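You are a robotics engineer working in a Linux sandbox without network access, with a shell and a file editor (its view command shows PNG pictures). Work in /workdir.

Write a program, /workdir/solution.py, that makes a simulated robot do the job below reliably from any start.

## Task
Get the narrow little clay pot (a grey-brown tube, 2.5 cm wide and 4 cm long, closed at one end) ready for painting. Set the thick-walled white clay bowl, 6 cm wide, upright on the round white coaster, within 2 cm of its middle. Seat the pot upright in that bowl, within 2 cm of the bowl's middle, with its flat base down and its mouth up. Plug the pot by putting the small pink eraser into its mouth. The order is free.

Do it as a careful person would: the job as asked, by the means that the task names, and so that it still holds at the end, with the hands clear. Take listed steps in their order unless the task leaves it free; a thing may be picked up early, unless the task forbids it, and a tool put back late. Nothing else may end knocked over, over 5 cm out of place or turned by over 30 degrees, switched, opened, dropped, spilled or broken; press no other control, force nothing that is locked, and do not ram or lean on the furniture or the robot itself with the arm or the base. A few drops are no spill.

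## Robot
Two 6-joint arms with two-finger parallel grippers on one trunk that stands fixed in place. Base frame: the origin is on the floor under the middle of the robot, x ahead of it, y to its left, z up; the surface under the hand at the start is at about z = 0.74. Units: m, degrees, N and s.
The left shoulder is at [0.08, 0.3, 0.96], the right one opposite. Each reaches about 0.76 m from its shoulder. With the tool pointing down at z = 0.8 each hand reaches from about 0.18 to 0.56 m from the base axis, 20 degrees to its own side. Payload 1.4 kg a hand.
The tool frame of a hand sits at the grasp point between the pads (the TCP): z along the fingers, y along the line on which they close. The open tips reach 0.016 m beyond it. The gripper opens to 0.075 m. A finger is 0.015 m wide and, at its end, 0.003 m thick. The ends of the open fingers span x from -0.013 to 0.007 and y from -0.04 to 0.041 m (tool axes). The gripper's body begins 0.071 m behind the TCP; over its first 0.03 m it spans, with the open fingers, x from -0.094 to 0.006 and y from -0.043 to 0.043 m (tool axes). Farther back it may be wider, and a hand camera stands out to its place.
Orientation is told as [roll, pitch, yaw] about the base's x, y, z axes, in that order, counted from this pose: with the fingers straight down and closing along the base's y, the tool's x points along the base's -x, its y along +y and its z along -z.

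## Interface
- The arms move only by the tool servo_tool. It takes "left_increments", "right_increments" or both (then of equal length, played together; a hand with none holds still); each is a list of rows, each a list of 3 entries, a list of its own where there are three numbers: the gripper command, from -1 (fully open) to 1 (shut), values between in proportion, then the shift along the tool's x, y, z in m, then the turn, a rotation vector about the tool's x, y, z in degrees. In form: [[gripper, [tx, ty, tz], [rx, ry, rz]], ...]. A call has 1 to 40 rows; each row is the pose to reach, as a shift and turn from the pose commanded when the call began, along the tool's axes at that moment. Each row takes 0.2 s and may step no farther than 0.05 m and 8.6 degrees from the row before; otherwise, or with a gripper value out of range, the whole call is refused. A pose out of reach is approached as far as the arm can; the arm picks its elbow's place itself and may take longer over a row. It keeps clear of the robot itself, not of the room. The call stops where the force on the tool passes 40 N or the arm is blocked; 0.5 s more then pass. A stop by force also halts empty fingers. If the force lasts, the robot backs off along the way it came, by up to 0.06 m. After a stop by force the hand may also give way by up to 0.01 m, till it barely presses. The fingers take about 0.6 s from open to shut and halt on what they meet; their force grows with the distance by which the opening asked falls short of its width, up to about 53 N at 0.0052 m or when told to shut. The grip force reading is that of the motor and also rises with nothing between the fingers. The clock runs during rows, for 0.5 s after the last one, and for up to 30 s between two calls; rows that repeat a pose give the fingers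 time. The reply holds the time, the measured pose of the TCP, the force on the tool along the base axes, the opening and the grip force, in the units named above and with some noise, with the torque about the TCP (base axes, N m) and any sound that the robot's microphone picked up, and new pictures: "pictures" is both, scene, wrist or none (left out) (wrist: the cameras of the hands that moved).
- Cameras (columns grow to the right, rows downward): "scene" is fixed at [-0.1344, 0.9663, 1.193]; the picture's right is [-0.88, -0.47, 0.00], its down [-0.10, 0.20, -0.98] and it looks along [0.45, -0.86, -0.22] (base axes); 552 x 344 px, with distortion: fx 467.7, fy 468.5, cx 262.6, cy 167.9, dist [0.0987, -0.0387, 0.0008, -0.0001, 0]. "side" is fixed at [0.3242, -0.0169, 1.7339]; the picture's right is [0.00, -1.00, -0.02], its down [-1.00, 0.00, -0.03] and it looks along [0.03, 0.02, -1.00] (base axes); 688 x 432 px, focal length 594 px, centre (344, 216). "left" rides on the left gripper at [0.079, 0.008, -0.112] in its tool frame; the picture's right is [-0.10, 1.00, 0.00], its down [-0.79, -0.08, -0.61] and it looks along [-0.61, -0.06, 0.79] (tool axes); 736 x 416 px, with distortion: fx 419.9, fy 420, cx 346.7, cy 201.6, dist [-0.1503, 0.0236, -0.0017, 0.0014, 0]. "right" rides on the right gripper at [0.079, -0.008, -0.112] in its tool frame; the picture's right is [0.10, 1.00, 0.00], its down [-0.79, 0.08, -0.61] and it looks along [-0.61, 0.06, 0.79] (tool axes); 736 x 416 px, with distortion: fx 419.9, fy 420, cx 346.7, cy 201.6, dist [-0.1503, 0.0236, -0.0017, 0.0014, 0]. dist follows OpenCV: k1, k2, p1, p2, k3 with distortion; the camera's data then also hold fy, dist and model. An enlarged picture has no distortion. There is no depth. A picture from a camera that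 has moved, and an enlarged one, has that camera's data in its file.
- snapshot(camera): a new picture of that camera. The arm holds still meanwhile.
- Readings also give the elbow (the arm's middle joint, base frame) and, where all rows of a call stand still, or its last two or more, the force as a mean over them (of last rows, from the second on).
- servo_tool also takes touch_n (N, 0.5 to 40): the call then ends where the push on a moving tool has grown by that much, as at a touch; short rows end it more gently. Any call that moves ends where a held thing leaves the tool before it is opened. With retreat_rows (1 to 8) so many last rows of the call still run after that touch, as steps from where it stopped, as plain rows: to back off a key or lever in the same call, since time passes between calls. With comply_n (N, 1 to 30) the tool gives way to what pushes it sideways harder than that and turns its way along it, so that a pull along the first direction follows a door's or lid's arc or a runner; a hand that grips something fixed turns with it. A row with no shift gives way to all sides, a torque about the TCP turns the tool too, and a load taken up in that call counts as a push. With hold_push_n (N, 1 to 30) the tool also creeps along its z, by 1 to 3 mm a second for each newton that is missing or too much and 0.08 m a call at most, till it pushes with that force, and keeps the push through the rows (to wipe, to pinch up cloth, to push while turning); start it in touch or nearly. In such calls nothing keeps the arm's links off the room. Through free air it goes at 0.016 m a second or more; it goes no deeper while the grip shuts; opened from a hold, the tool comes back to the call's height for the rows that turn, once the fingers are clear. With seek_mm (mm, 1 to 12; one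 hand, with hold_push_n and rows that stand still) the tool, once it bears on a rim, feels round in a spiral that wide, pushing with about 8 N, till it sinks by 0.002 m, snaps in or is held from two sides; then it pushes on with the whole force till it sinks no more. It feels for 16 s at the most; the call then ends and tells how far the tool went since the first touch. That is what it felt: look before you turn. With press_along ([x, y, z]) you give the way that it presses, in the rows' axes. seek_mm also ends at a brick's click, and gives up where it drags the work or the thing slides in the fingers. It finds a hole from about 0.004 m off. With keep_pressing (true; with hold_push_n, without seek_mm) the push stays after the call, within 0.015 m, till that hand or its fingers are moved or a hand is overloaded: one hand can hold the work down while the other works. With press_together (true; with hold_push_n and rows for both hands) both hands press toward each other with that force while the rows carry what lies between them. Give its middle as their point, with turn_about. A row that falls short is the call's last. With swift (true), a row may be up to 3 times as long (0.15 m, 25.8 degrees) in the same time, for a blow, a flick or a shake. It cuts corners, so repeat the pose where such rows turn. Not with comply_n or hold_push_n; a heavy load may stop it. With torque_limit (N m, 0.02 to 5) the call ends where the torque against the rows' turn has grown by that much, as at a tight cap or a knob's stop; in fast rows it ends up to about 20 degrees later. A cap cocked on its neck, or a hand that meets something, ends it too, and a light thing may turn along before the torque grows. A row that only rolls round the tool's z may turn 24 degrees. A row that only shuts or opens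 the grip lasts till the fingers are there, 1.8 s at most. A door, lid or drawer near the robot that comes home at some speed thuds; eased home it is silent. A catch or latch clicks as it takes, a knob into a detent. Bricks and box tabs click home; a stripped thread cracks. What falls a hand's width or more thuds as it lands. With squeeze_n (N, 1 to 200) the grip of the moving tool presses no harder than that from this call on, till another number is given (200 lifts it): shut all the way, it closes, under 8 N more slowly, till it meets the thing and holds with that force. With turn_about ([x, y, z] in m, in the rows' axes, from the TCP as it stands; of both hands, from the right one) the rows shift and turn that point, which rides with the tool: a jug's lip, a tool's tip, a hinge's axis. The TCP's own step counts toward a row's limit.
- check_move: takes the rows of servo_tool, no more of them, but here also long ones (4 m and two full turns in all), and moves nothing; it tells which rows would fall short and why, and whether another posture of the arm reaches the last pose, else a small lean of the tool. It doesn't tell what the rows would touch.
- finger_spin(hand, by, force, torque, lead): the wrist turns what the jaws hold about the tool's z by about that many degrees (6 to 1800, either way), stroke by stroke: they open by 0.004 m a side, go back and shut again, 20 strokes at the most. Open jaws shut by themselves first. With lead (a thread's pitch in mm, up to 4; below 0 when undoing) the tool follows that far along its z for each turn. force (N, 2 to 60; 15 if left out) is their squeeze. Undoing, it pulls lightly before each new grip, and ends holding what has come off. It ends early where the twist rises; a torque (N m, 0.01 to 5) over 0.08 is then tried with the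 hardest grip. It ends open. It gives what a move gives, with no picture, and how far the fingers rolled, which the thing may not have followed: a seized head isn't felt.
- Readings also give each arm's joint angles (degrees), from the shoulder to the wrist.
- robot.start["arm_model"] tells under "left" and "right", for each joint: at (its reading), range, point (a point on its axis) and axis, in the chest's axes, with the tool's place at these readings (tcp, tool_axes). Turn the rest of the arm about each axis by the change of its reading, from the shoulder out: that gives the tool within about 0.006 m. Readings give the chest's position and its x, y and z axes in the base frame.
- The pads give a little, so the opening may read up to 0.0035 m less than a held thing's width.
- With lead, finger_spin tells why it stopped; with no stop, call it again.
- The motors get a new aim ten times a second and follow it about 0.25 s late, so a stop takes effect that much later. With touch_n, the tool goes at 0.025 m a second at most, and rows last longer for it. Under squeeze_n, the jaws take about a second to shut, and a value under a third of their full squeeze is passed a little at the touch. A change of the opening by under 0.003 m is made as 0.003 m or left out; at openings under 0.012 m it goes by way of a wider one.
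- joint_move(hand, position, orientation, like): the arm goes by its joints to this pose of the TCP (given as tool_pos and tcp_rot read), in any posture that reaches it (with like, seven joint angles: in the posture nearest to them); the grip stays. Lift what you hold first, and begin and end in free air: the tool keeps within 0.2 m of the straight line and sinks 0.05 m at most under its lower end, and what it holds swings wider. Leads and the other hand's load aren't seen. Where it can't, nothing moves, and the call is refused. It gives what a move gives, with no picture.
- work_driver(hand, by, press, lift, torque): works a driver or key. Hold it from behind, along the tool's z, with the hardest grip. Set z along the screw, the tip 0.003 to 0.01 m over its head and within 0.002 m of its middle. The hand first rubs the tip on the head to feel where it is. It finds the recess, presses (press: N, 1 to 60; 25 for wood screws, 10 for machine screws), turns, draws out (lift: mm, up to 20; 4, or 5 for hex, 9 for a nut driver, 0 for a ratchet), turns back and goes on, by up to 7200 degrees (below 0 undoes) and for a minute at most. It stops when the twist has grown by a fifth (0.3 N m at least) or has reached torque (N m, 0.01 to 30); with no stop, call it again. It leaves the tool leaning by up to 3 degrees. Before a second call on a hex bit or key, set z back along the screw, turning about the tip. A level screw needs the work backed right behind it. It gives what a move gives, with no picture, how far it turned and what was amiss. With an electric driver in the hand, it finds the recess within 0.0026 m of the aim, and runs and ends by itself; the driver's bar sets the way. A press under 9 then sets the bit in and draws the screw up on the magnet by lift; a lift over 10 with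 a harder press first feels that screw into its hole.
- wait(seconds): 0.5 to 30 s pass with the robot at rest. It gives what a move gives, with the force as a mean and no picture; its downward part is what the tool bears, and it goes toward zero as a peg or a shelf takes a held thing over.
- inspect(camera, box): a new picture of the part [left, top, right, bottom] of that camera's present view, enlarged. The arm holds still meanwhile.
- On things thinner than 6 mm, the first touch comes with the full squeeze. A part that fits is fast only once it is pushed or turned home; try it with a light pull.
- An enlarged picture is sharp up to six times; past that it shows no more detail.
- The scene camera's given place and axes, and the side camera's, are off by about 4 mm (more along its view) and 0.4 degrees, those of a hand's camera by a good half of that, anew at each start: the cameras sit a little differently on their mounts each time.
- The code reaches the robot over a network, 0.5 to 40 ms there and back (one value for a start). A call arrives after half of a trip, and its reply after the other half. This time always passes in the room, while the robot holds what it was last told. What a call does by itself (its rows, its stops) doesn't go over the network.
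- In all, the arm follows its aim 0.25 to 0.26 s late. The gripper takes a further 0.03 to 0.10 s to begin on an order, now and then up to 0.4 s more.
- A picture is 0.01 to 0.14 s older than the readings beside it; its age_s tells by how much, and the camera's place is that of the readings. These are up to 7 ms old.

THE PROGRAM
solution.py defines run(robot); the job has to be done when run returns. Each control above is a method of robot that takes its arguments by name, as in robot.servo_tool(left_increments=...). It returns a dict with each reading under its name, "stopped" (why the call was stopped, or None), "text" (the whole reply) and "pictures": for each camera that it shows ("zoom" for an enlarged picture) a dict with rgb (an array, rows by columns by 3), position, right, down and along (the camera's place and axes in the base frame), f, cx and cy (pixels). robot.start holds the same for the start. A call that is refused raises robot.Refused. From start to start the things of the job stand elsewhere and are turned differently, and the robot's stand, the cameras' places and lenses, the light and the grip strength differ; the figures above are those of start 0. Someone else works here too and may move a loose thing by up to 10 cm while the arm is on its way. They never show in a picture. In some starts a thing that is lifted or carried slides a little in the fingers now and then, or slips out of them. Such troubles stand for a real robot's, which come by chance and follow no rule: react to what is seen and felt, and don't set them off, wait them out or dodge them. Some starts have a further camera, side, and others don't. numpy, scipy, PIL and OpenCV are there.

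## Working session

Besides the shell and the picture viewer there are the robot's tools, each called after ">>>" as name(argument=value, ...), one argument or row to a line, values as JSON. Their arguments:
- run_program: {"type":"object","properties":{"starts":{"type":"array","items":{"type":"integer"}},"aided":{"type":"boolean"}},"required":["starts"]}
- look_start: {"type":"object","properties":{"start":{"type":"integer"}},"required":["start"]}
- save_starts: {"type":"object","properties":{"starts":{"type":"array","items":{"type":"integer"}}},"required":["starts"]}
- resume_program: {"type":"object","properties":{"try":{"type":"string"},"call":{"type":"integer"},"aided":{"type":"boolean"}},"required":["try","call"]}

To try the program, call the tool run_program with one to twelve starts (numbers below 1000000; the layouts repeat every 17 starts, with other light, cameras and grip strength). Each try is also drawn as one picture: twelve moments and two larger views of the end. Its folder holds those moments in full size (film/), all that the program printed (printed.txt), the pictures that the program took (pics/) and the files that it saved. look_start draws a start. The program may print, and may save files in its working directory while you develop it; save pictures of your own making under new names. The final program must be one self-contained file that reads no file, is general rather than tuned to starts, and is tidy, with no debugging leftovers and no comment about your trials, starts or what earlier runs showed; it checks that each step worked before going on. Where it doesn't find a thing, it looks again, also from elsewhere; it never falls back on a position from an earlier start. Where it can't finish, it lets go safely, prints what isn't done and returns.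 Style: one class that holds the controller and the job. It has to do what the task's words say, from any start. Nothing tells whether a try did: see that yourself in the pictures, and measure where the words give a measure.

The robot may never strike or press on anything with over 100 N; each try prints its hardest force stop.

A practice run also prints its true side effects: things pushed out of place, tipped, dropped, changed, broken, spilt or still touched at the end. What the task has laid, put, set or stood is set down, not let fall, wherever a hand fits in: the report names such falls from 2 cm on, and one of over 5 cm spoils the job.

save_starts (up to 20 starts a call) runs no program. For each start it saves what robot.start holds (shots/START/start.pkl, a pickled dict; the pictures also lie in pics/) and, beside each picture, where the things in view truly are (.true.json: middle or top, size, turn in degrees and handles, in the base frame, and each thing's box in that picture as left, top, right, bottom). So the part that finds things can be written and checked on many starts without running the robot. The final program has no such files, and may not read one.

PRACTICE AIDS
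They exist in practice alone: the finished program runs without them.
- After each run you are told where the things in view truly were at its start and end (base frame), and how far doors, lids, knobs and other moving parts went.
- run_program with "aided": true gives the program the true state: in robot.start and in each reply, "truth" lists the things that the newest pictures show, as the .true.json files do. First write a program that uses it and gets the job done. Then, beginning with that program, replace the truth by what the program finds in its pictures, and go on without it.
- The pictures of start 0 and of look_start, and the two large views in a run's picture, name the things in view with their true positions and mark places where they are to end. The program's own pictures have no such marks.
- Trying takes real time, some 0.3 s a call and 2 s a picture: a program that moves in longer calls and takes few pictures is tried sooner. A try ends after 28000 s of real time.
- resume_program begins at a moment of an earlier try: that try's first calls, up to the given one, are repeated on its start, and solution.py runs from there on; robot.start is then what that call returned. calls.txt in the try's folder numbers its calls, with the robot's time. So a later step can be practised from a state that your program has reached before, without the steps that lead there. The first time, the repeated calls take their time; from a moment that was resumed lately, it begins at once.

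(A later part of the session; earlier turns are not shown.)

>>> run_program(
  starts=[17,18,19,20,21,22,23,24,25],
  aided=true,
)

```text
start 17: the program ran to its end; ended at 305 s after 213 calls; force stops 0; side effects: none; picture: runs/023_start17/film.png
truly, at the start (base frame, m): clay pinch bowl middle [0.467, 0.112, 0.751], turned -90.0 degrees; round clay coaster middle [0.495, -0.015, 0.744], turned -90.0 degrees; tall clay pot middle [0.458, -0.097, 0.753], turned -170.0 degrees; pink eraser middle [0.535, 0.14, 0.753], turned -91.0 degrees; sanding sponge middle [0.443, 0.273, 0.753]; front end flap middle [0.568, -0.341, 0.892], turned to 22.0 degrees (shut -90.0, open 22.0); terracotta clay pack middle [0.46, -0.2, 0.755], turned -90.0 degrees; emery cloth middle [0.541, 0.35, 0.743], its own corners [[0.491, 0.376, 0.755], [0.447, 0.304, 0.744], [0.658, 0.337, 0.745], [0.624, 0.384, 0.74]], 100% lying open; yellow slip cup middle [0.535, -0.221, 0.756], turned -90.0 degrees; round sponge middle [0.483, -0.451, 0.754]; paper towel middle [0.506, 0.146, 0.74], its own corners [[0.433, 0.225, 0.74], [0.441, 0.042, 0.74], [0.596, 0.054, 0.74], [0.56, 0.266, 0.74]], 100% lying open; clay pack middle [0.628, -0.334, 0.774], turned -85.0 degrees; clay stopper middle [0.461, 0.073, 0.748], turned -90.0 degrees; pink sponge middle [0.6, 0.435, 0.756]; paper towel middle [0.512, 0.086, 0.741], its own corners [[0.429, 0.22, 0.74], [0.452, -0.088, 0.74], [0.631, -0.007, 0.74], [0.592, 0.231, 0.741]], 100% lying open; near side flap middle [0.689, -0.226, 0.871], turned to 78.0 degrees (shut -90.0, open 78.0)
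truly, at the end (base frame, m): clay pinch bowl middle [0.495, -0.017, 0.757], turned -99.0 degrees; round clay coaster middle [0.495, -0.016, 0.744], turned -90.0 degrees; tall clay pot middle [0.495, -0.016, 0.778], turned 58.0 degrees; pink eraser middle [0.495, -0.016, 0.79], turned -157.0 degrees; front end flap middle [0.568, -0.341, 0.892], turned to 22.0 degrees (shut -90.0, open 22.0); sanding sponge middle [0.443, 0.273, 0.753]; terracotta clay pack middle [0.46, -0.2, 0.755], turned -90.0 degrees; round sponge middle [0.483, -0.451, 0.754]; emery cloth middle [0.541, 0.35, 0.743], its own corners [[0.491, 0.376, 0.755], [0.447, 0.304, 0.744], [0.658, 0.337, 0.745], [0.624, 0.384, 0.74]], 100% lying open; yellow slip cup middle [0.535, -0.221, 0.756], turned -90.0 degrees; clay pack middle [0.628, -0.334, 0.774], turned -85.0 degrees; paper towel middle [0.506, 0.146, 0.74], its own corners [[0.433, 0.225, 0.74], [0.441, 0.042, 0.74], [0.596, 0.054, 0.74], [0.56, 0.266, 0.74]], 100% lying open; pink sponge middle [0.6, 0.435, 0.756]; clay stopper middle [0.461, 0.073, 0.748], turned -90.0 degrees; near side flap middle [0.689, -0.226, 0.871], turned to 78.0 degrees (shut -90.0, open 78.0); canvas board middle [0.445, 0.63, 0.746], turned -90.0 degrees
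truly, parts that move: front end flap turns from -90 (shut) to 22 (open) degrees: 22 at the start, 22 to 22 on the way, 22 at the end; near side flap turns from -90 (shut) to 78 (open) degrees: 78 at the start, 78 to 78 on the way, 78 at the end; far side flap turns from -90 (shut) to 26 (open) degrees: 26 at the start, 26 to 26 on the way, 26 at the end
Done.
time 606 cpu 110

start 18: the program ran to its end; ended at 742 s after 491 calls; force stops 0; side effects: pot lid was pushed out of place; ring dish was pushed out of place; picture: runs/023_start18/film.png
truly, at the start (base frame, m): clay pinch bowl middle [0.482, 0.235, 0.751], turned 16.0 degrees; round clay coaster middle [0.495, 0.085, 0.744], turned -90.0 degrees; tall clay pot middle [0.458, 0.003, 0.753], turned -170.0 degrees; pink eraser middle [0.559, 0.281, 0.753], turned 64.0 degrees; sanding sponge middle [0.443, 0.373, 0.753]; round sponge middle [0.483, -0.351, 0.754]; front end flap middle [0.568, -0.241, 0.892], turned to 22.0 degrees (shut -90.0, open 22.0); paper towel middle [0.506, 0.246, 0.74], its own corners [[0.433, 0.325, 0.74], [0.441, 0.142, 0.74], [0.596, 0.154, 0.74], [0.56, 0.366, 0.74]], 100% lying open; clay stopper middle [0.461, 0.173, 0.748], turned -90.0 degrees; paper towel middle [0.512, 0.186, 0.741], its own corners [[0.429, 0.32, 0.74], [0.452, 0.012, 0.74], [0.631, 0.093, 0.74], [0.592, 0.331, 0.741]], 100% lying open; small clay dish middle [0.51, 0.147, 0.747], turned -90.0 degrees; terracotta clay pack middle [0.46, -0.1, 0.755], turned -90.0 degrees; emery cloth middle [0.541, 0.45, 0.743], its own corners [[0.491, 0.476, 0.755], [0.447, 0.404, 0.744], [0.658, 0.437, 0.745], [0.624, 0.484, 0.74]], 100% lying open; steel modelling tool middle [0.606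, 0.231, 0.743], turned 91.0 degrees; yellow slip cup middle [0.535, -0.121, 0.756], turned -90.0 degrees; clay pack middle [0.628, -0.234, 0.774], turned -85.0 degrees
truly, at the end (base frame, m): clay pinch bowl middle [0.501, 0.065, 0.757], turned 43.0 degrees; round clay coaster middle [0.501, 0.063, 0.744], turned -76.0 degrees; tall clay pot middle [0.501, 0.064, 0.778], turned 88.0 degrees; pink eraser middle [0.501, 0.064, 0.789], turned 17.0 degrees; sanding sponge middle [0.443, 0.373, 0.753]; round sponge middle [0.483, -0.351, 0.754]; front end flap middle [0.568, -0.241, 0.892], turned to 22.0 degrees (shut -90.0, open 22.0); clay stopper middle [0.448, 0.186, 0.748], turned -55.0 degrees; paper towel middle [0.506, 0.246, 0.74], its own corners [[0.433, 0.325, 0.74], [0.441, 0.142, 0.74], [0.596, 0.154, 0.74], [0.56, 0.366, 0.74]], 100% lying open; emery cloth middle [0.541, 0.45, 0.743], its own corners [[0.491, 0.476, 0.755], [0.447, 0.404, 0.744], [0.658, 0.437, 0.745], [0.624, 0.484, 0.74]], 100% lying open; paper towel middle [0.512, 0.186, 0.741], its own corners [[0.429, 0.32, 0.74], [0.452, 0.012, 0.741], [0.631, 0.093, 0.74], [0.592, 0.331, 0.741]], 100% lying open; small clay dish middle [0.487, 0.122, 0.747], turned -122.0 degrees; terracotta clay pack middle [0.46, -0.1, 0.755], turned -90.0 degrees; steel modelling tool middle [0.606, 0.231, 0.743], turned 91.0 degrees; yellow slip cup middle [0.535, -0.121, 0.756], turned -90.0 degrees; clay pack middle [0.628, -0.234, 0.774], turned -85.0 degrees
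truly, parts that move: front end flap turns from -90 (shut) to 22 (open) degrees: 22 at the start, 22 to 22 on the way, 22 at the end; far side flap turns from -90 (shut) to 26 (open) degrees: 26 at the start, 26 to 26 on the way, 26 at the end; near side flap turns from -90 (shut) to 78 (open) degrees: 78 at the start, 78 to 78 on the way, 78 at the end
Trouble: the bowl slipped from the fingers
Trouble: the bowl slipped from the fingers
Trouble: the bowl slipped from the fingers
Trouble: the bowl slipped from the fingers
Trouble: something was in the way of the bowl
Trouble: something was in the way of the bowl
Done.
time 1203 cpu 352

start 19: the program ran to its end; ended at 366 s after 271 calls; force stops 0; side effects: none; picture: runs/023_start19/film.png
truly, at the start (base frame, m): clay pinch bowl middle [0.517, 0.112, 0.751], turned -90.0 degrees; round clay coaster middle [0.545, -0.015, 0.744], turned -90.0 degrees; tall clay pot middle [0.508, -0.097, 0.753], turned -170.0 degrees; pink eraser middle [0.585, 0.14, 0.753], turned -91.0 degrees; sanding sponge middle [0.493, 0.273, 0.753]; terracotta clay pack middle [0.51, -0.2, 0.755], turned -90.0 degrees; front end flap middle [0.618, -0.341, 0.892], turned to 22.0 degrees (shut -90.0, open 22.0); round sponge middle [0.533, -0.451, 0.754]; emery cloth middle [0.591, 0.35, 0.743], its own corners [[0.541, 0.376, 0.755], [0.497, 0.304, 0.744], [0.708, 0.337, 0.745], [0.674, 0.384, 0.74]], 100% lying open; yellow slip cup middle [0.585, -0.221, 0.756], turned -90.0 degrees; paper towel middle [0.556, 0.146, 0.74], its own corners [[0.483, 0.225, 0.74], [0.491, 0.042, 0.74], [0.646, 0.054, 0.74], [0.61, 0.266, 0.74]], 100% lying open; clay stopper middle [0.511, 0.073, 0.748], turned -90.0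 degrees; clay pack middle [0.678, -0.334, 0.774], turned -85.0 degrees; paper towel middle [0.562, 0.086, 0.741], its own corners [[0.479, 0.22, 0.74], [0.502, -0.088, 0.74], [0.681, -0.007, 0.74], [0.642, 0.231, 0.741]], 100% lying open; pink sponge middle [0.65, 0.435, 0.756]; small clay dish middle [0.56, 0.047, 0.747], turned -90.0 degrees
truly, at the end (base frame, m): clay pinch bowl middle [0.544, -0.016, 0.757], turned -50.0 degrees; round clay coaster middle [0.545, -0.016, 0.744], turned -89.0 degrees; tall clay pot middle [0.542, -0.018, 0.777], turned -157.0 degrees; pink eraser middle [0.541, -0.02, 0.79], turned -47.0 degrees; sanding sponge middle [0.493, 0.273, 0.753]; front end flap middle [0.618, -0.341, 0.892], turned to 22.0 degrees (shut -90.0, open 22.0); round sponge middle [0.533, -0.451, 0.754]; terracotta clay pack middle [0.51, -0.2, 0.755], turned -90.0 degrees; emery cloth middle [0.591, 0.351, 0.743], its own corners [[0.541, 0.377, 0.755], [0.497, 0.305, 0.744], [0.708, 0.338, 0.745], [0.674, 0.385, 0.74]], 100% lying open; yellow slip cup middle [0.585, -0.221, 0.756], turned -90.0 degrees; paper towel middle [0.556, 0.146, 0.74], its own corners [[0.483, 0.225, 0.74], [0.491, 0.042, 0.74], [0.646, 0.054, 0.74], [0.61, 0.266, 0.74]], 100% lying open; clay stopper middle [0.511, 0.073, 0.748], turned -90.0 degrees; lump of soft clay middle [0.47, 0.635, 0.766]; pink sponge middle [0.65, 0.435, 0.756]; clay pack middle [0.678, -0.334, 0.774], turned -85.0 degrees; canvas board middle [0.495, 0.63, 0.746], turned -90.0 degrees
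truly, parts that move: front end flap turns from -90 (shut) to 22 (open) degrees: 22 at the start, 22 to 22 on the way, 22 at the end; near side flap turns from -90 (shut) to 78 (open) degrees: 78 at the start, 78 to 78 on the way, 78 at the end; far side flap turns from -90 (shut) to 26 (open) degrees: 26 at the start, 26 to 26 on the way, 26 at the end
Done.
time 672 cpu 135

start 20: the program ran to its end; ended at 491 s after 354 calls; force stops 0; side effects: none; picture: runs/023_start20/film.png
truly, at the start (base frame, m): clay pinch bowl middle [0.488, 0.14, 0.751], turned -179.0 degrees; round clay coaster middle [0.508, -0.071, 0.744], turned 47.0 degrees; tall clay pot middle [0.547, -0.115, 0.752], turned -27.0 degrees; pink eraser middle [0.609, 0.091, 0.753], turned -157.0 degrees; sanding sponge middle [0.493, 0.273, 0.753]; terracotta clay pack middle [0.51, -0.2, 0.755], turned -90.0 degrees; front end flap middle [0.618, -0.341, 0.892], turned to 22.0 degrees (shut -90.0, open 22.0); round sponge middle [0.533, -0.451, 0.754]; emery cloth middle [0.591, 0.35, 0.743], its own corners [[0.541, 0.376, 0.755], [0.497, 0.304, 0.744], [0.708, 0.337, 0.745], [0.674, 0.384, 0.74]], 100% lying open; yellow slip cup middle [0.585, -0.221, 0.756], turned -90.0 degrees; paper towel middle [0.556, 0.146, 0.74], its own corners [[0.483, 0.225, 0.74], [0.491, 0.042, 0.74], [0.646, 0.054, 0.74], [0.61, 0.266, 0.74]], 100% lying open; clay stopper middle [0.511, 0.073, 0.748], turned -90.0 degrees; clay pack middle [0.678, -0.334, 0.774], turned -85.0 degrees; paper towel middle [0.562, 0.086, 0.741], its own corners [[0.479, 0.22, 0.74], [0.502, -0.088, 0.74], [0.681, -0.007, 0.74], [0.642, 0.231, 0.741]], 100% lying open; small clay dish middle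 [0.56, 0.047, 0.747], turned -90.0 degrees; steel modelling tool middle [0.656, 0.131, 0.743], turned 91.0 degrees
truly, at the end (base frame, m): clay pinch bowl middle [0.509, -0.074, 0.757], turned 141.0 degrees; round clay coaster middle [0.511, -0.074, 0.744], turned 48.0 degrees; tall clay pot middle [0.51, -0.074, 0.778], turned -31.0 degrees; pink eraser middle [0.511, -0.074, 0.79], turned 97.0 degrees; sanding sponge middle [0.493, 0.273, 0.753]; front end flap middle [0.618, -0.341, 0.892], turned to 22.0 degrees (shut -90.0, open 22.0); terracotta clay pack middle [0.51, -0.2, 0.755], turned -90.0 degrees; round sponge middle [0.533, -0.451, 0.754]; emery cloth middle [0.591, 0.35, 0.743], its own corners [[0.541, 0.376, 0.755], [0.497, 0.304, 0.744], [0.708, 0.337, 0.745], [0.674, 0.384, 0.74]], 100% lying open; yellow slip cup middle [0.585, -0.221, 0.756], turned -90.0 degrees; paper towel middle [0.556, 0.146, 0.74], its own corners [[0.483, 0.225, 0.74], [0.491, 0.042, 0.74], [0.646, 0.054, 0.74], [0.61, 0.266, 0.74]], 100% lying open; clay pack middle [0.678, -0.334, 0.774], turned -85.0 degrees; clay stopper middle [0.511, 0.073, 0.748], turned -90.0 degrees; paper towel middle [0.562, 0.086, 0.741], its own corners [[0.479, 0.22, 0.74], [0.502, -0.088, 0.74], [0.681, -0.007, 0.74], [0.642, 0.231, 0.741]], 100% lying open; near side flap middle [0.739, -0.226, 0.871], turned to 78.0 degrees (shut -90.0, open 78.0); far side flap middle [0.758, -0.407, 0.894], turned to 26.0 degrees (shut -90.0, open 26.0)
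truly, parts that move: front end flap turns from -90 (shut) to 22 (open) degrees: 22 at the start, 22 to 22 on the way, 22 at the end; near side flap turns from -90 (shut) to 78 (open) degrees: 78 at the start, 78 to 78 on the way, 78 at the end; far side flap turns from -90 (shut) to 26 (open) degrees: 26 at the start, 26 to 26 on the way, 26 at the end
Done.
time 873 cpu 185

start 21: the program ran to its end; ended at 369 s after 282 calls; force stops 0; side effects: none; picture: runs/023_start21/film.png
truly, at the start (base frame, m): clay pinch bowl middle [0.415, 0.055, 0.751], turned 18.0 degrees; round clay coaster middle [0.445, -0.115, 0.744], turned -90.0 degrees; tall clay pot middle [0.408, -0.197, 0.753], turned -170.0 degrees; pink eraser middle [0.52, 0.005, 0.753], turned -39.0 degrees; terracotta clay pack middle [0.41, -0.3, 0.755], turned -90.0 degrees; yellow slip cup middle [0.485, -0.321, 0.756], turned -90.0 degrees; emery cloth middle [0.491, 0.25, 0.743], its own corners [[0.441, 0.276, 0.755], [0.397, 0.204, 0.744], [0.608, 0.237, 0.745], [0.574, 0.284, 0.74]], 100% lying open; front end flap middle [0.518, -0.441, 0.892], turned to 22.0 degrees (shut -90.0, open 22.0); sanding sponge middle [0.393, 0.173, 0.753]; pink sponge middle [0.55, 0.335, 0.756]; near side flap middle [0.639, -0.326, 0.871], turned to 78.0 degrees (shut -90.0, open 78.0); steel pottery rib middle [0.525, -0.139, 0.741], turned -90.0 degrees; care card middle [0.565, 0.44, 0.74], its own corners [[0.499, 0.407, 0.74], [0.626, 0.398, 0.74], [0.631, 0.473, 0.74], [0.504, 0.482, 0.74]], 100% lying open; clay coil middle [0.508, -0.109, 0.745], turned -132.0 degrees; lump of soft clay middle [0.37, 0.535, 0.766]; clay roller middle [0.455, 0.53, 0.765], turned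 -90.0 degrees
truly, at the end (base frame, m): clay pinch bowl middle [0.444, -0.119, 0.757], turned -20.0 degrees; round clay coaster middle [0.445, -0.117, 0.744], turned -90.0 degrees; tall clay pot middle [0.444, -0.119, 0.778], turned 179.0 degrees; pink eraser middle [0.445, -0.119, 0.794], turned -90.0 degrees; front end flap middle [0.518, -0.441, 0.892], turned to 22.0 degrees (shut -90.0, open 22.0); terracotta clay pack middle [0.41, -0.3, 0.755], turned -90.0 degrees; yellow slip cup middle [0.485, -0.321, 0.756], turned -90.0 degrees; sanding sponge middle [0.393, 0.173, 0.753]; emery cloth middle [0.491, 0.25, 0.743], its own corners [[0.441, 0.276, 0.755], [0.397, 0.204, 0.744], [0.608, 0.237, 0.745], [0.574, 0.284, 0.74]], 100% lying open; canvas board middle [0.395, 0.53, 0.746], turned -90.0 degrees; clay roller middle [0.455, 0.53, 0.765], turned -90.0 degrees; pink sponge middle [0.55, 0.335, 0.756]; near side flap middle [0.639, -0.326, 0.871], turned to 78.0 degrees (shut -90.0, open 78.0); round sponge middle [0.433, -0.551, 0.754]; care card middle [0.565, 0.44, 0.74], its own corners [[0.499, 0.407, 0.74], [0.626, 0.398, 0.74], [0.631, 0.473, 0.74], [0.504, 0.482, 0.74]], 100% lying open; steel pottery rib middle [0.525, -0.139, 0.741], turned -90.0 degrees
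truly, parts that move: front end flap turns from -90 (shut) to 22 (open) degrees: 22 at the start, 22 to 22 on the way, 22 at the end; near side flap turns from -90 (shut) to 78 (open) degrees: 78 at the start, 78 to 78 on the way, 78 at the end; far side flap turns from -90 (shut) to 26 (open) degrees: 26 at the start, 26 to 26 on the way, 26 at the end
Done.
time 728 cpu 144

start 22: the program ran to its end; ended at 435 s after 302 calls; force stops 0; side effects: none; picture: runs/023_start22/film.png
truly, at the start (base frame, m): clay pinch bowl middle [0.554, 0.132, 0.751], turned 72.0 degrees; round clay coaster middle [0.58, -0.068, 0.744], turned -104.0 degrees; tall clay pot middle [0.559, -0.116, 0.76], turned -77.0 degrees; pink eraser middle [0.599, 0.194, 0.753], turned -5.0 degrees; sanding sponge middle [0.543, 0.273, 0.753]; terracotta clay pack middle [0.56, -0.2, 0.755], turned -90.0 degrees; round sponge middle [0.583, -0.451, 0.754]; front end flap middle [0.668, -0.341, 0.892], turned to 22.0 degrees (shut -90.0, open 22.0); yellow slip cup middle [0.635, -0.221, 0.756], turned -90.0 degrees; emery cloth middle [0.641, 0.35, 0.743], its own corners [[0.591, 0.376, 0.755], [0.547, 0.304, 0.744], [0.758, 0.337, 0.745], [0.724, 0.384, 0.74]], 100% lying open; paper towel middle [0.606, 0.146, 0.74], its own corners [[0.533, 0.225, 0.74], [0.541, 0.042, 0.74], [0.696, 0.054, 0.74], [0.66, 0.266, 0.74]], 100% lying open; clay stopper middle [0.561, 0.073, 0.748], turned -90.0 degrees; paper towel middle [0.612, 0.086, 0.741], its own corners [[0.528, 0.22, 0.74], [0.552, -0.088, 0.74], [0.731, -0.007, 0.74], [0.692, 0.231, 0.741]], 100% lying open; clay pack middle [0.728, -0.334, 0.774], turned -85.0 degrees; pink sponge middle [0.7, 0.435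, 0.756]; small clay dish middle [0.61, 0.047, 0.747], turned -90.0 degrees
truly, at the end (base frame, m): clay pinch bowl middle [0.583, -0.069, 0.757], turned -91.0 degrees; round clay coaster middle [0.582, -0.069, 0.744], turned -106.0 degrees; tall clay pot middle [0.583, -0.069, 0.778], turned -58.0 degrees; pink eraser middle [0.583, -0.069, 0.789], turned -38.0 degrees; sanding sponge middle [0.543, 0.273, 0.753]; terracotta clay pack middle [0.56, -0.2, 0.755], turned -90.0 degrees; front end flap middle [0.668, -0.341, 0.892], turned to 22.0 degrees (shut -90.0, open 22.0); round sponge middle [0.583, -0.451, 0.754]; emery cloth middle [0.641, 0.35, 0.743], its own corners [[0.591, 0.376, 0.755], [0.547, 0.304, 0.744], [0.758, 0.337, 0.745], [0.724, 0.384, 0.74]], 100% lying open; yellow slip cup middle [0.635, -0.221, 0.756], turned -90.0 degrees; lump of soft clay middle [0.52, 0.635, 0.766]; paper towel middle [0.606, 0.146, 0.74], its own corners [[0.533, 0.225, 0.74], [0.541, 0.042, 0.74], [0.696, 0.054, 0.74], [0.66, 0.266, 0.74]], 100% lying open; canvas board middle [0.545, 0.63, 0.746], turned -90.0 degrees; clay stopper middle [0.561, 0.073, 0.748], turned -90.0 degrees
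truly, parts that move: front end flap turns from -90 (shut) to 22 (open) degrees: 22 at the start, 22 to 22 on the way, 22 at the end; near side flap turns from -90 (shut) to 78 (open) degrees: 78 at the start, 78 to 78 on the way, 78 at the end; far side flap turns from -90 (shut) to 26 (open) degrees: 26 at the start, 26 to 26 on the way, 26 at the end
Trouble: something was in the way of the bowl
Done.
time 764 cpu 158

start 23: the program ran to its end; ended at 361 s after 244 calls; force stops 0; side effects: none; picture: runs/023_start23/film.png
truly, at the start (base frame, m): clay pinch bowl middle [0.481, 0.217, 0.751], turned -172.0 degrees; round clay coaster middle [0.518, -0.008, 0.744], turned 90.0 degrees; tall clay pot middle [0.507, -0.062, 0.76], turned -114.0 degrees; pink eraser middle [0.61, 0.181, 0.753], turned -156.0 degrees; sanding sponge middle [0.493, 0.323, 0.753]; round sponge middle [0.533, -0.401, 0.754]; front end flap middle [0.618, -0.291, 0.892], turned to 22.0 degrees (shut -90.0, open 22.0); terracotta clay pack middle [0.51, -0.15, 0.755], turned -90.0 degrees; paper towel middle [0.556, 0.196, 0.74], its own corners [[0.483, 0.275, 0.74], [0.491, 0.092, 0.74], [0.646, 0.104, 0.74], [0.61, 0.316, 0.74]], 100% lying open; clay stopper middle [0.511, 0.123, 0.748], turned -90.0 degrees; emery cloth middle [0.591, 0.4, 0.743], its own corners [[0.541, 0.426, 0.755], [0.497, 0.354, 0.744], [0.708, 0.387, 0.745], [0.674, 0.434, 0.74]], 100% lying open; yellow slip cup middle [0.585, -0.171, 0.756], turned -90.0 degrees; paper towel middle [0.562, 0.136, 0.741], its own corners [[0.478, 0.27, 0.741], [0.502, -0.038, 0.74], [0.681, 0.043, 0.74], [0.642, 0.281, 0.741]], 100% lying open; small clay dish middle [0.56, 0.097, 0.747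], turned -90.0 degrees; clay pack middle [0.678, -0.284, 0.774], turned -85.0 degrees; steel modelling tool middle [0.656, 0.181, 0.743], turned 91.0 degrees
truly, at the end (base frame, m): clay pinch bowl middle [0.518, -0.007, 0.757], turned 128.0 degrees; round clay coaster middle [0.518, -0.007, 0.744], turned 90.0 degrees; tall clay pot middle [0.519, -0.007, 0.778], turned -42.0 degrees; pink eraser middle [0.519, -0.007, 0.79], turned -148.0 degrees; sanding sponge middle [0.493, 0.323, 0.753]; front end flap middle [0.618, -0.291, 0.892], turned to 22.0 degrees (shut -90.0, open 22.0); round sponge middle [0.533, -0.401, 0.754]; terracotta clay pack middle [0.51, -0.15, 0.755], turned -90.0 degrees; emery cloth middle [0.591, 0.4, 0.743], its own corners [[0.541, 0.426, 0.755], [0.497, 0.354, 0.744], [0.708, 0.387, 0.745], [0.674, 0.434, 0.74]], 100% lying open; paper towel middle [0.556, 0.196, 0.74], its own corners [[0.483, 0.275, 0.74], [0.491, 0.092, 0.74], [0.646, 0.104, 0.74], [0.61, 0.316, 0.74]], 100% lying open; clay stopper middle [0.511, 0.123, 0.748], turned -90.0 degrees; yellow slip cup middle [0.585, -0.171, 0.756], turned -90.0 degrees; paper towel middle [0.562, 0.136, 0.741], its own corners [[0.479, 0.27, 0.74], [0.502, -0.038, 0.74], [0.681, 0.043, 0.74], [0.642, 0.281, 0.741]], 100% lying open; small clay dish middle [0.56, 0.097, 0.747], turned -90.0 degrees; clay pack middle [0.678, -0.284, 0.774], turned -85.0 degrees; pink sponge middle [0.65, 0.485, 0.756]
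truly, parts that move: front end flap turns from -90 (shut) to 22 (open) degrees: 22 at the start, 22 to 22 on the way, 22 at the end; far side flap turns from -90 (shut) to 26 (open) degrees: 26 at the start, 26 to 26 on the way, 26 at the end; near side flap turns from -90 (shut) to 78 (open) degrees: 78 at the start, 78 to 78 on the way, 78 at the end
Done.
time 648 cpu 115

start 24: the program ran to its end; ended at 249 s after 182 calls; force stops 0; side effects: none; picture: runs/023_start24/film.png
truly, at the start (base frame, m): clay pinch bowl middle [0.384, 0.057, 0.751], turned 144.0 degrees; round clay coaster middle [0.429, -0.161, 0.744], turned -84.0 degrees; tall clay pot middle [0.408, -0.207, 0.76], turned -90.0 degrees; pink eraser middle [0.506, 0.044, 0.753], turned -70.0 degrees; terracotta clay pack middle [0.41, -0.3, 0.755], turned -90.0 degrees; yellow slip cup middle [0.485, -0.321, 0.756], turned -90.0 degrees; emery cloth middle [0.491, 0.25, 0.743], its own corners [[0.441, 0.276, 0.755], [0.397, 0.204, 0.744], [0.608, 0.237, 0.745], [0.574, 0.284, 0.74]], 100% lying open; front end flap middle [0.518, -0.441, 0.892], turned to 22.0 degrees (shut -90.0, open 22.0); sanding sponge middle [0.393, 0.173, 0.753]; pink sponge middle [0.55, 0.335, 0.756]; near side flap middle [0.639, -0.326, 0.871], turned to 78.0 degrees (shut -90.0, open 78.0); clay pack middle [0.578, -0.434, 0.774], turned -85.0 degrees; steel pottery rib middle [0.525, -0.139, 0.741], turned -90.0 degrees; care card middle [0.565, 0.44, 0.74], its own corners [[0.499, 0.407, 0.74], [0.626, 0.398, 0.74], [0.631, 0.473, 0.74], [0.504, 0.482, 0.74]], 100% lying open; lump of soft clay middle [0.37, 0.535, 0.766]; clay coil middle [0.508, -0.109, 0.745], turned -132.0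 degrees
truly, at the end (base frame, m): clay pinch bowl middle [0.429, -0.16, 0.757], turned 164.0 degrees; round clay coaster middle [0.429, -0.161, 0.744], turned -85.0 degrees; tall clay pot middle [0.429, -0.16, 0.778], turned -159.0 degrees; pink eraser middle [0.429, -0.159, 0.789], turned -157.0 degrees; front end flap middle [0.518, -0.441, 0.892], turned to 22.0 degrees (shut -90.0, open 22.0); terracotta clay pack middle [0.41, -0.3, 0.755], turned -90.0 degrees; yellow slip cup middle [0.485, -0.321, 0.756], turned -90.0 degrees; sanding sponge middle [0.393, 0.173, 0.753]; lump of soft clay middle [0.37, 0.535, 0.766]; emery cloth middle [0.491, 0.25, 0.743], its own corners [[0.441, 0.276, 0.755], [0.397, 0.204, 0.744], [0.608, 0.237, 0.745], [0.574, 0.284, 0.74]], 100% lying open; canvas board middle [0.395, 0.53, 0.746], turned -90.0 degrees; clay roller middle [0.455, 0.53, 0.765], turned -90.0 degrees; pink sponge middle [0.55, 0.335, 0.756]; round sponge middle [0.433, -0.551, 0.754]; near side flap middle [0.639, -0.326, 0.871], turned to 78.0 degrees (shut -90.0, open 78.0); clay pack middle [0.578, -0.434, 0.774], turned -85.0 degrees
truly, parts that move: front end flap turns from -90 (shut) to 22 (open) degrees: 22 at the start, 22 to 22 on the way, 22 at the end; near side flap turns from -90 (shut) to 78 (open) degrees: 78 at the start, 78 to 78 on the way, 78 at the end; far side flap turns from -90 (shut) to 26 (open) degrees: 26 at the start, 26 to 26 on the way, 26 at the end
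Done.
time 465 cpu 90

start 25: the program ran to its end; ended at 424 s after 303 calls; force stops 0; side effects: none; picture: runs/023_start25/film.png
truly, at the start (base frame, m): clay pinch bowl middle [0.456, 0.195, 0.751], turned -74.0 degrees; round clay coaster middle [0.462, 0.008, 0.744], turned 79.0 degrees; tall clay pot middle [0.469, -0.05, 0.752], turned -5.0 degrees; pink eraser middle [0.53, 0.215, 0.753], turned 122.0 degrees; sanding sponge middle [0.443, 0.323, 0.753]; front end flap middle [0.568, -0.291, 0.892], turned to 22.0 degrees (shut -90.0, open 22.0); round sponge middle [0.483, -0.401, 0.754]; terracotta clay pack middle [0.46, -0.15, 0.755], turned -90.0 degrees; paper towel middle [0.506, 0.196, 0.74], its own corners [[0.433, 0.275, 0.74], [0.441, 0.092, 0.74], [0.596, 0.104, 0.74], [0.56, 0.316, 0.74]], 100% lying open; emery cloth middle [0.541, 0.4, 0.743], its own corners [[0.491, 0.426, 0.755], [0.447, 0.354, 0.744], [0.658, 0.387, 0.745], [0.624, 0.434, 0.74]], 100% lying open; yellow slip cup middle [0.535, -0.171, 0.756], turned -90.0 degrees; clay stopper middle [0.461, 0.123, 0.748], turned -90.0 degrees; clay pack middle [0.628, -0.284, 0.774], turned -85.0 degrees; paper towel middle [0.512, 0.136, 0.741], its own corners [[0.428, 0.27, 0.74], [0.452, -0.038, 0.74], [0.631, 0.043, 0.74], [0.592, 0.281, 0.741]], 100% lying open; small clay dish middle [0.51, 0.097, 0.747], turned -90.0 degrees; steel modelling tool middle [0.606, 0.181, 0.743], turned 91.0 degrees
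truly, at the end (base frame, m): clay pinch bowl middle [0.462, 0.006, 0.757], turned -56.0 degrees; round clay coaster middle [0.463, 0.007, 0.744], turned 76.0 degrees; tall clay pot middle [0.46, 0.008, 0.778], turned 141.0 degrees; pink eraser middle [0.46, 0.009, 0.79], turned 106.0 degrees; front end flap middle [0.568, -0.291, 0.892], turned to 22.0 degrees (shut -90.0, open 22.0); sanding sponge middle [0.443, 0.323, 0.753]; round sponge middle [0.483, -0.401, 0.754]; terracotta clay pack middle [0.46, -0.15, 0.755], turned -90.0 degrees; emery cloth middle [0.541, 0.4, 0.743], its own corners [[0.491, 0.426, 0.755], [0.447, 0.354, 0.744], [0.658, 0.387, 0.745], [0.624, 0.434, 0.74]], 100% lying open; paper towel middle [0.506, 0.196, 0.74], its own corners [[0.433, 0.275, 0.74], [0.441, 0.092, 0.74], [0.596, 0.104, 0.74], [0.56, 0.316, 0.74]], 100% lying open; yellow slip cup middle [0.535, -0.171, 0.756], turned -90.0 degrees; clay stopper middle [0.461, 0.123, 0.748], turned -90.0 degrees; clay pack middle [0.628, -0.284, 0.774], turned -85.0 degrees; paper towel middle [0.512, 0.136, 0.741], its own corners [[0.429, 0.27, 0.74], [0.452, -0.038, 0.74], [0.631, 0.043, 0.74], [0.592, 0.281, 0.741]], 100% lying open; pink sponge middle [0.6, 0.485, 0.756]; far side flap middle [0.708, -0.357, 0.894], turned to 26.0 degrees (shut -90.0, open 26.0)
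truly, parts that move: front end flap turns from -90 (shut) to 22 (open) degrees: 22 at the start, 22 to 22 on the way, 22 at the end; far side flap turns from -90 (shut) to 26 (open) degrees: 26 at the start, 26 to 26 on the way, 26 at the end; near side flap turns from -90 (shut) to 78 (open) degrees: 78 at the start, 78 to 78 on the way, 78 at the end
Done.
time 819 cpu 166
```

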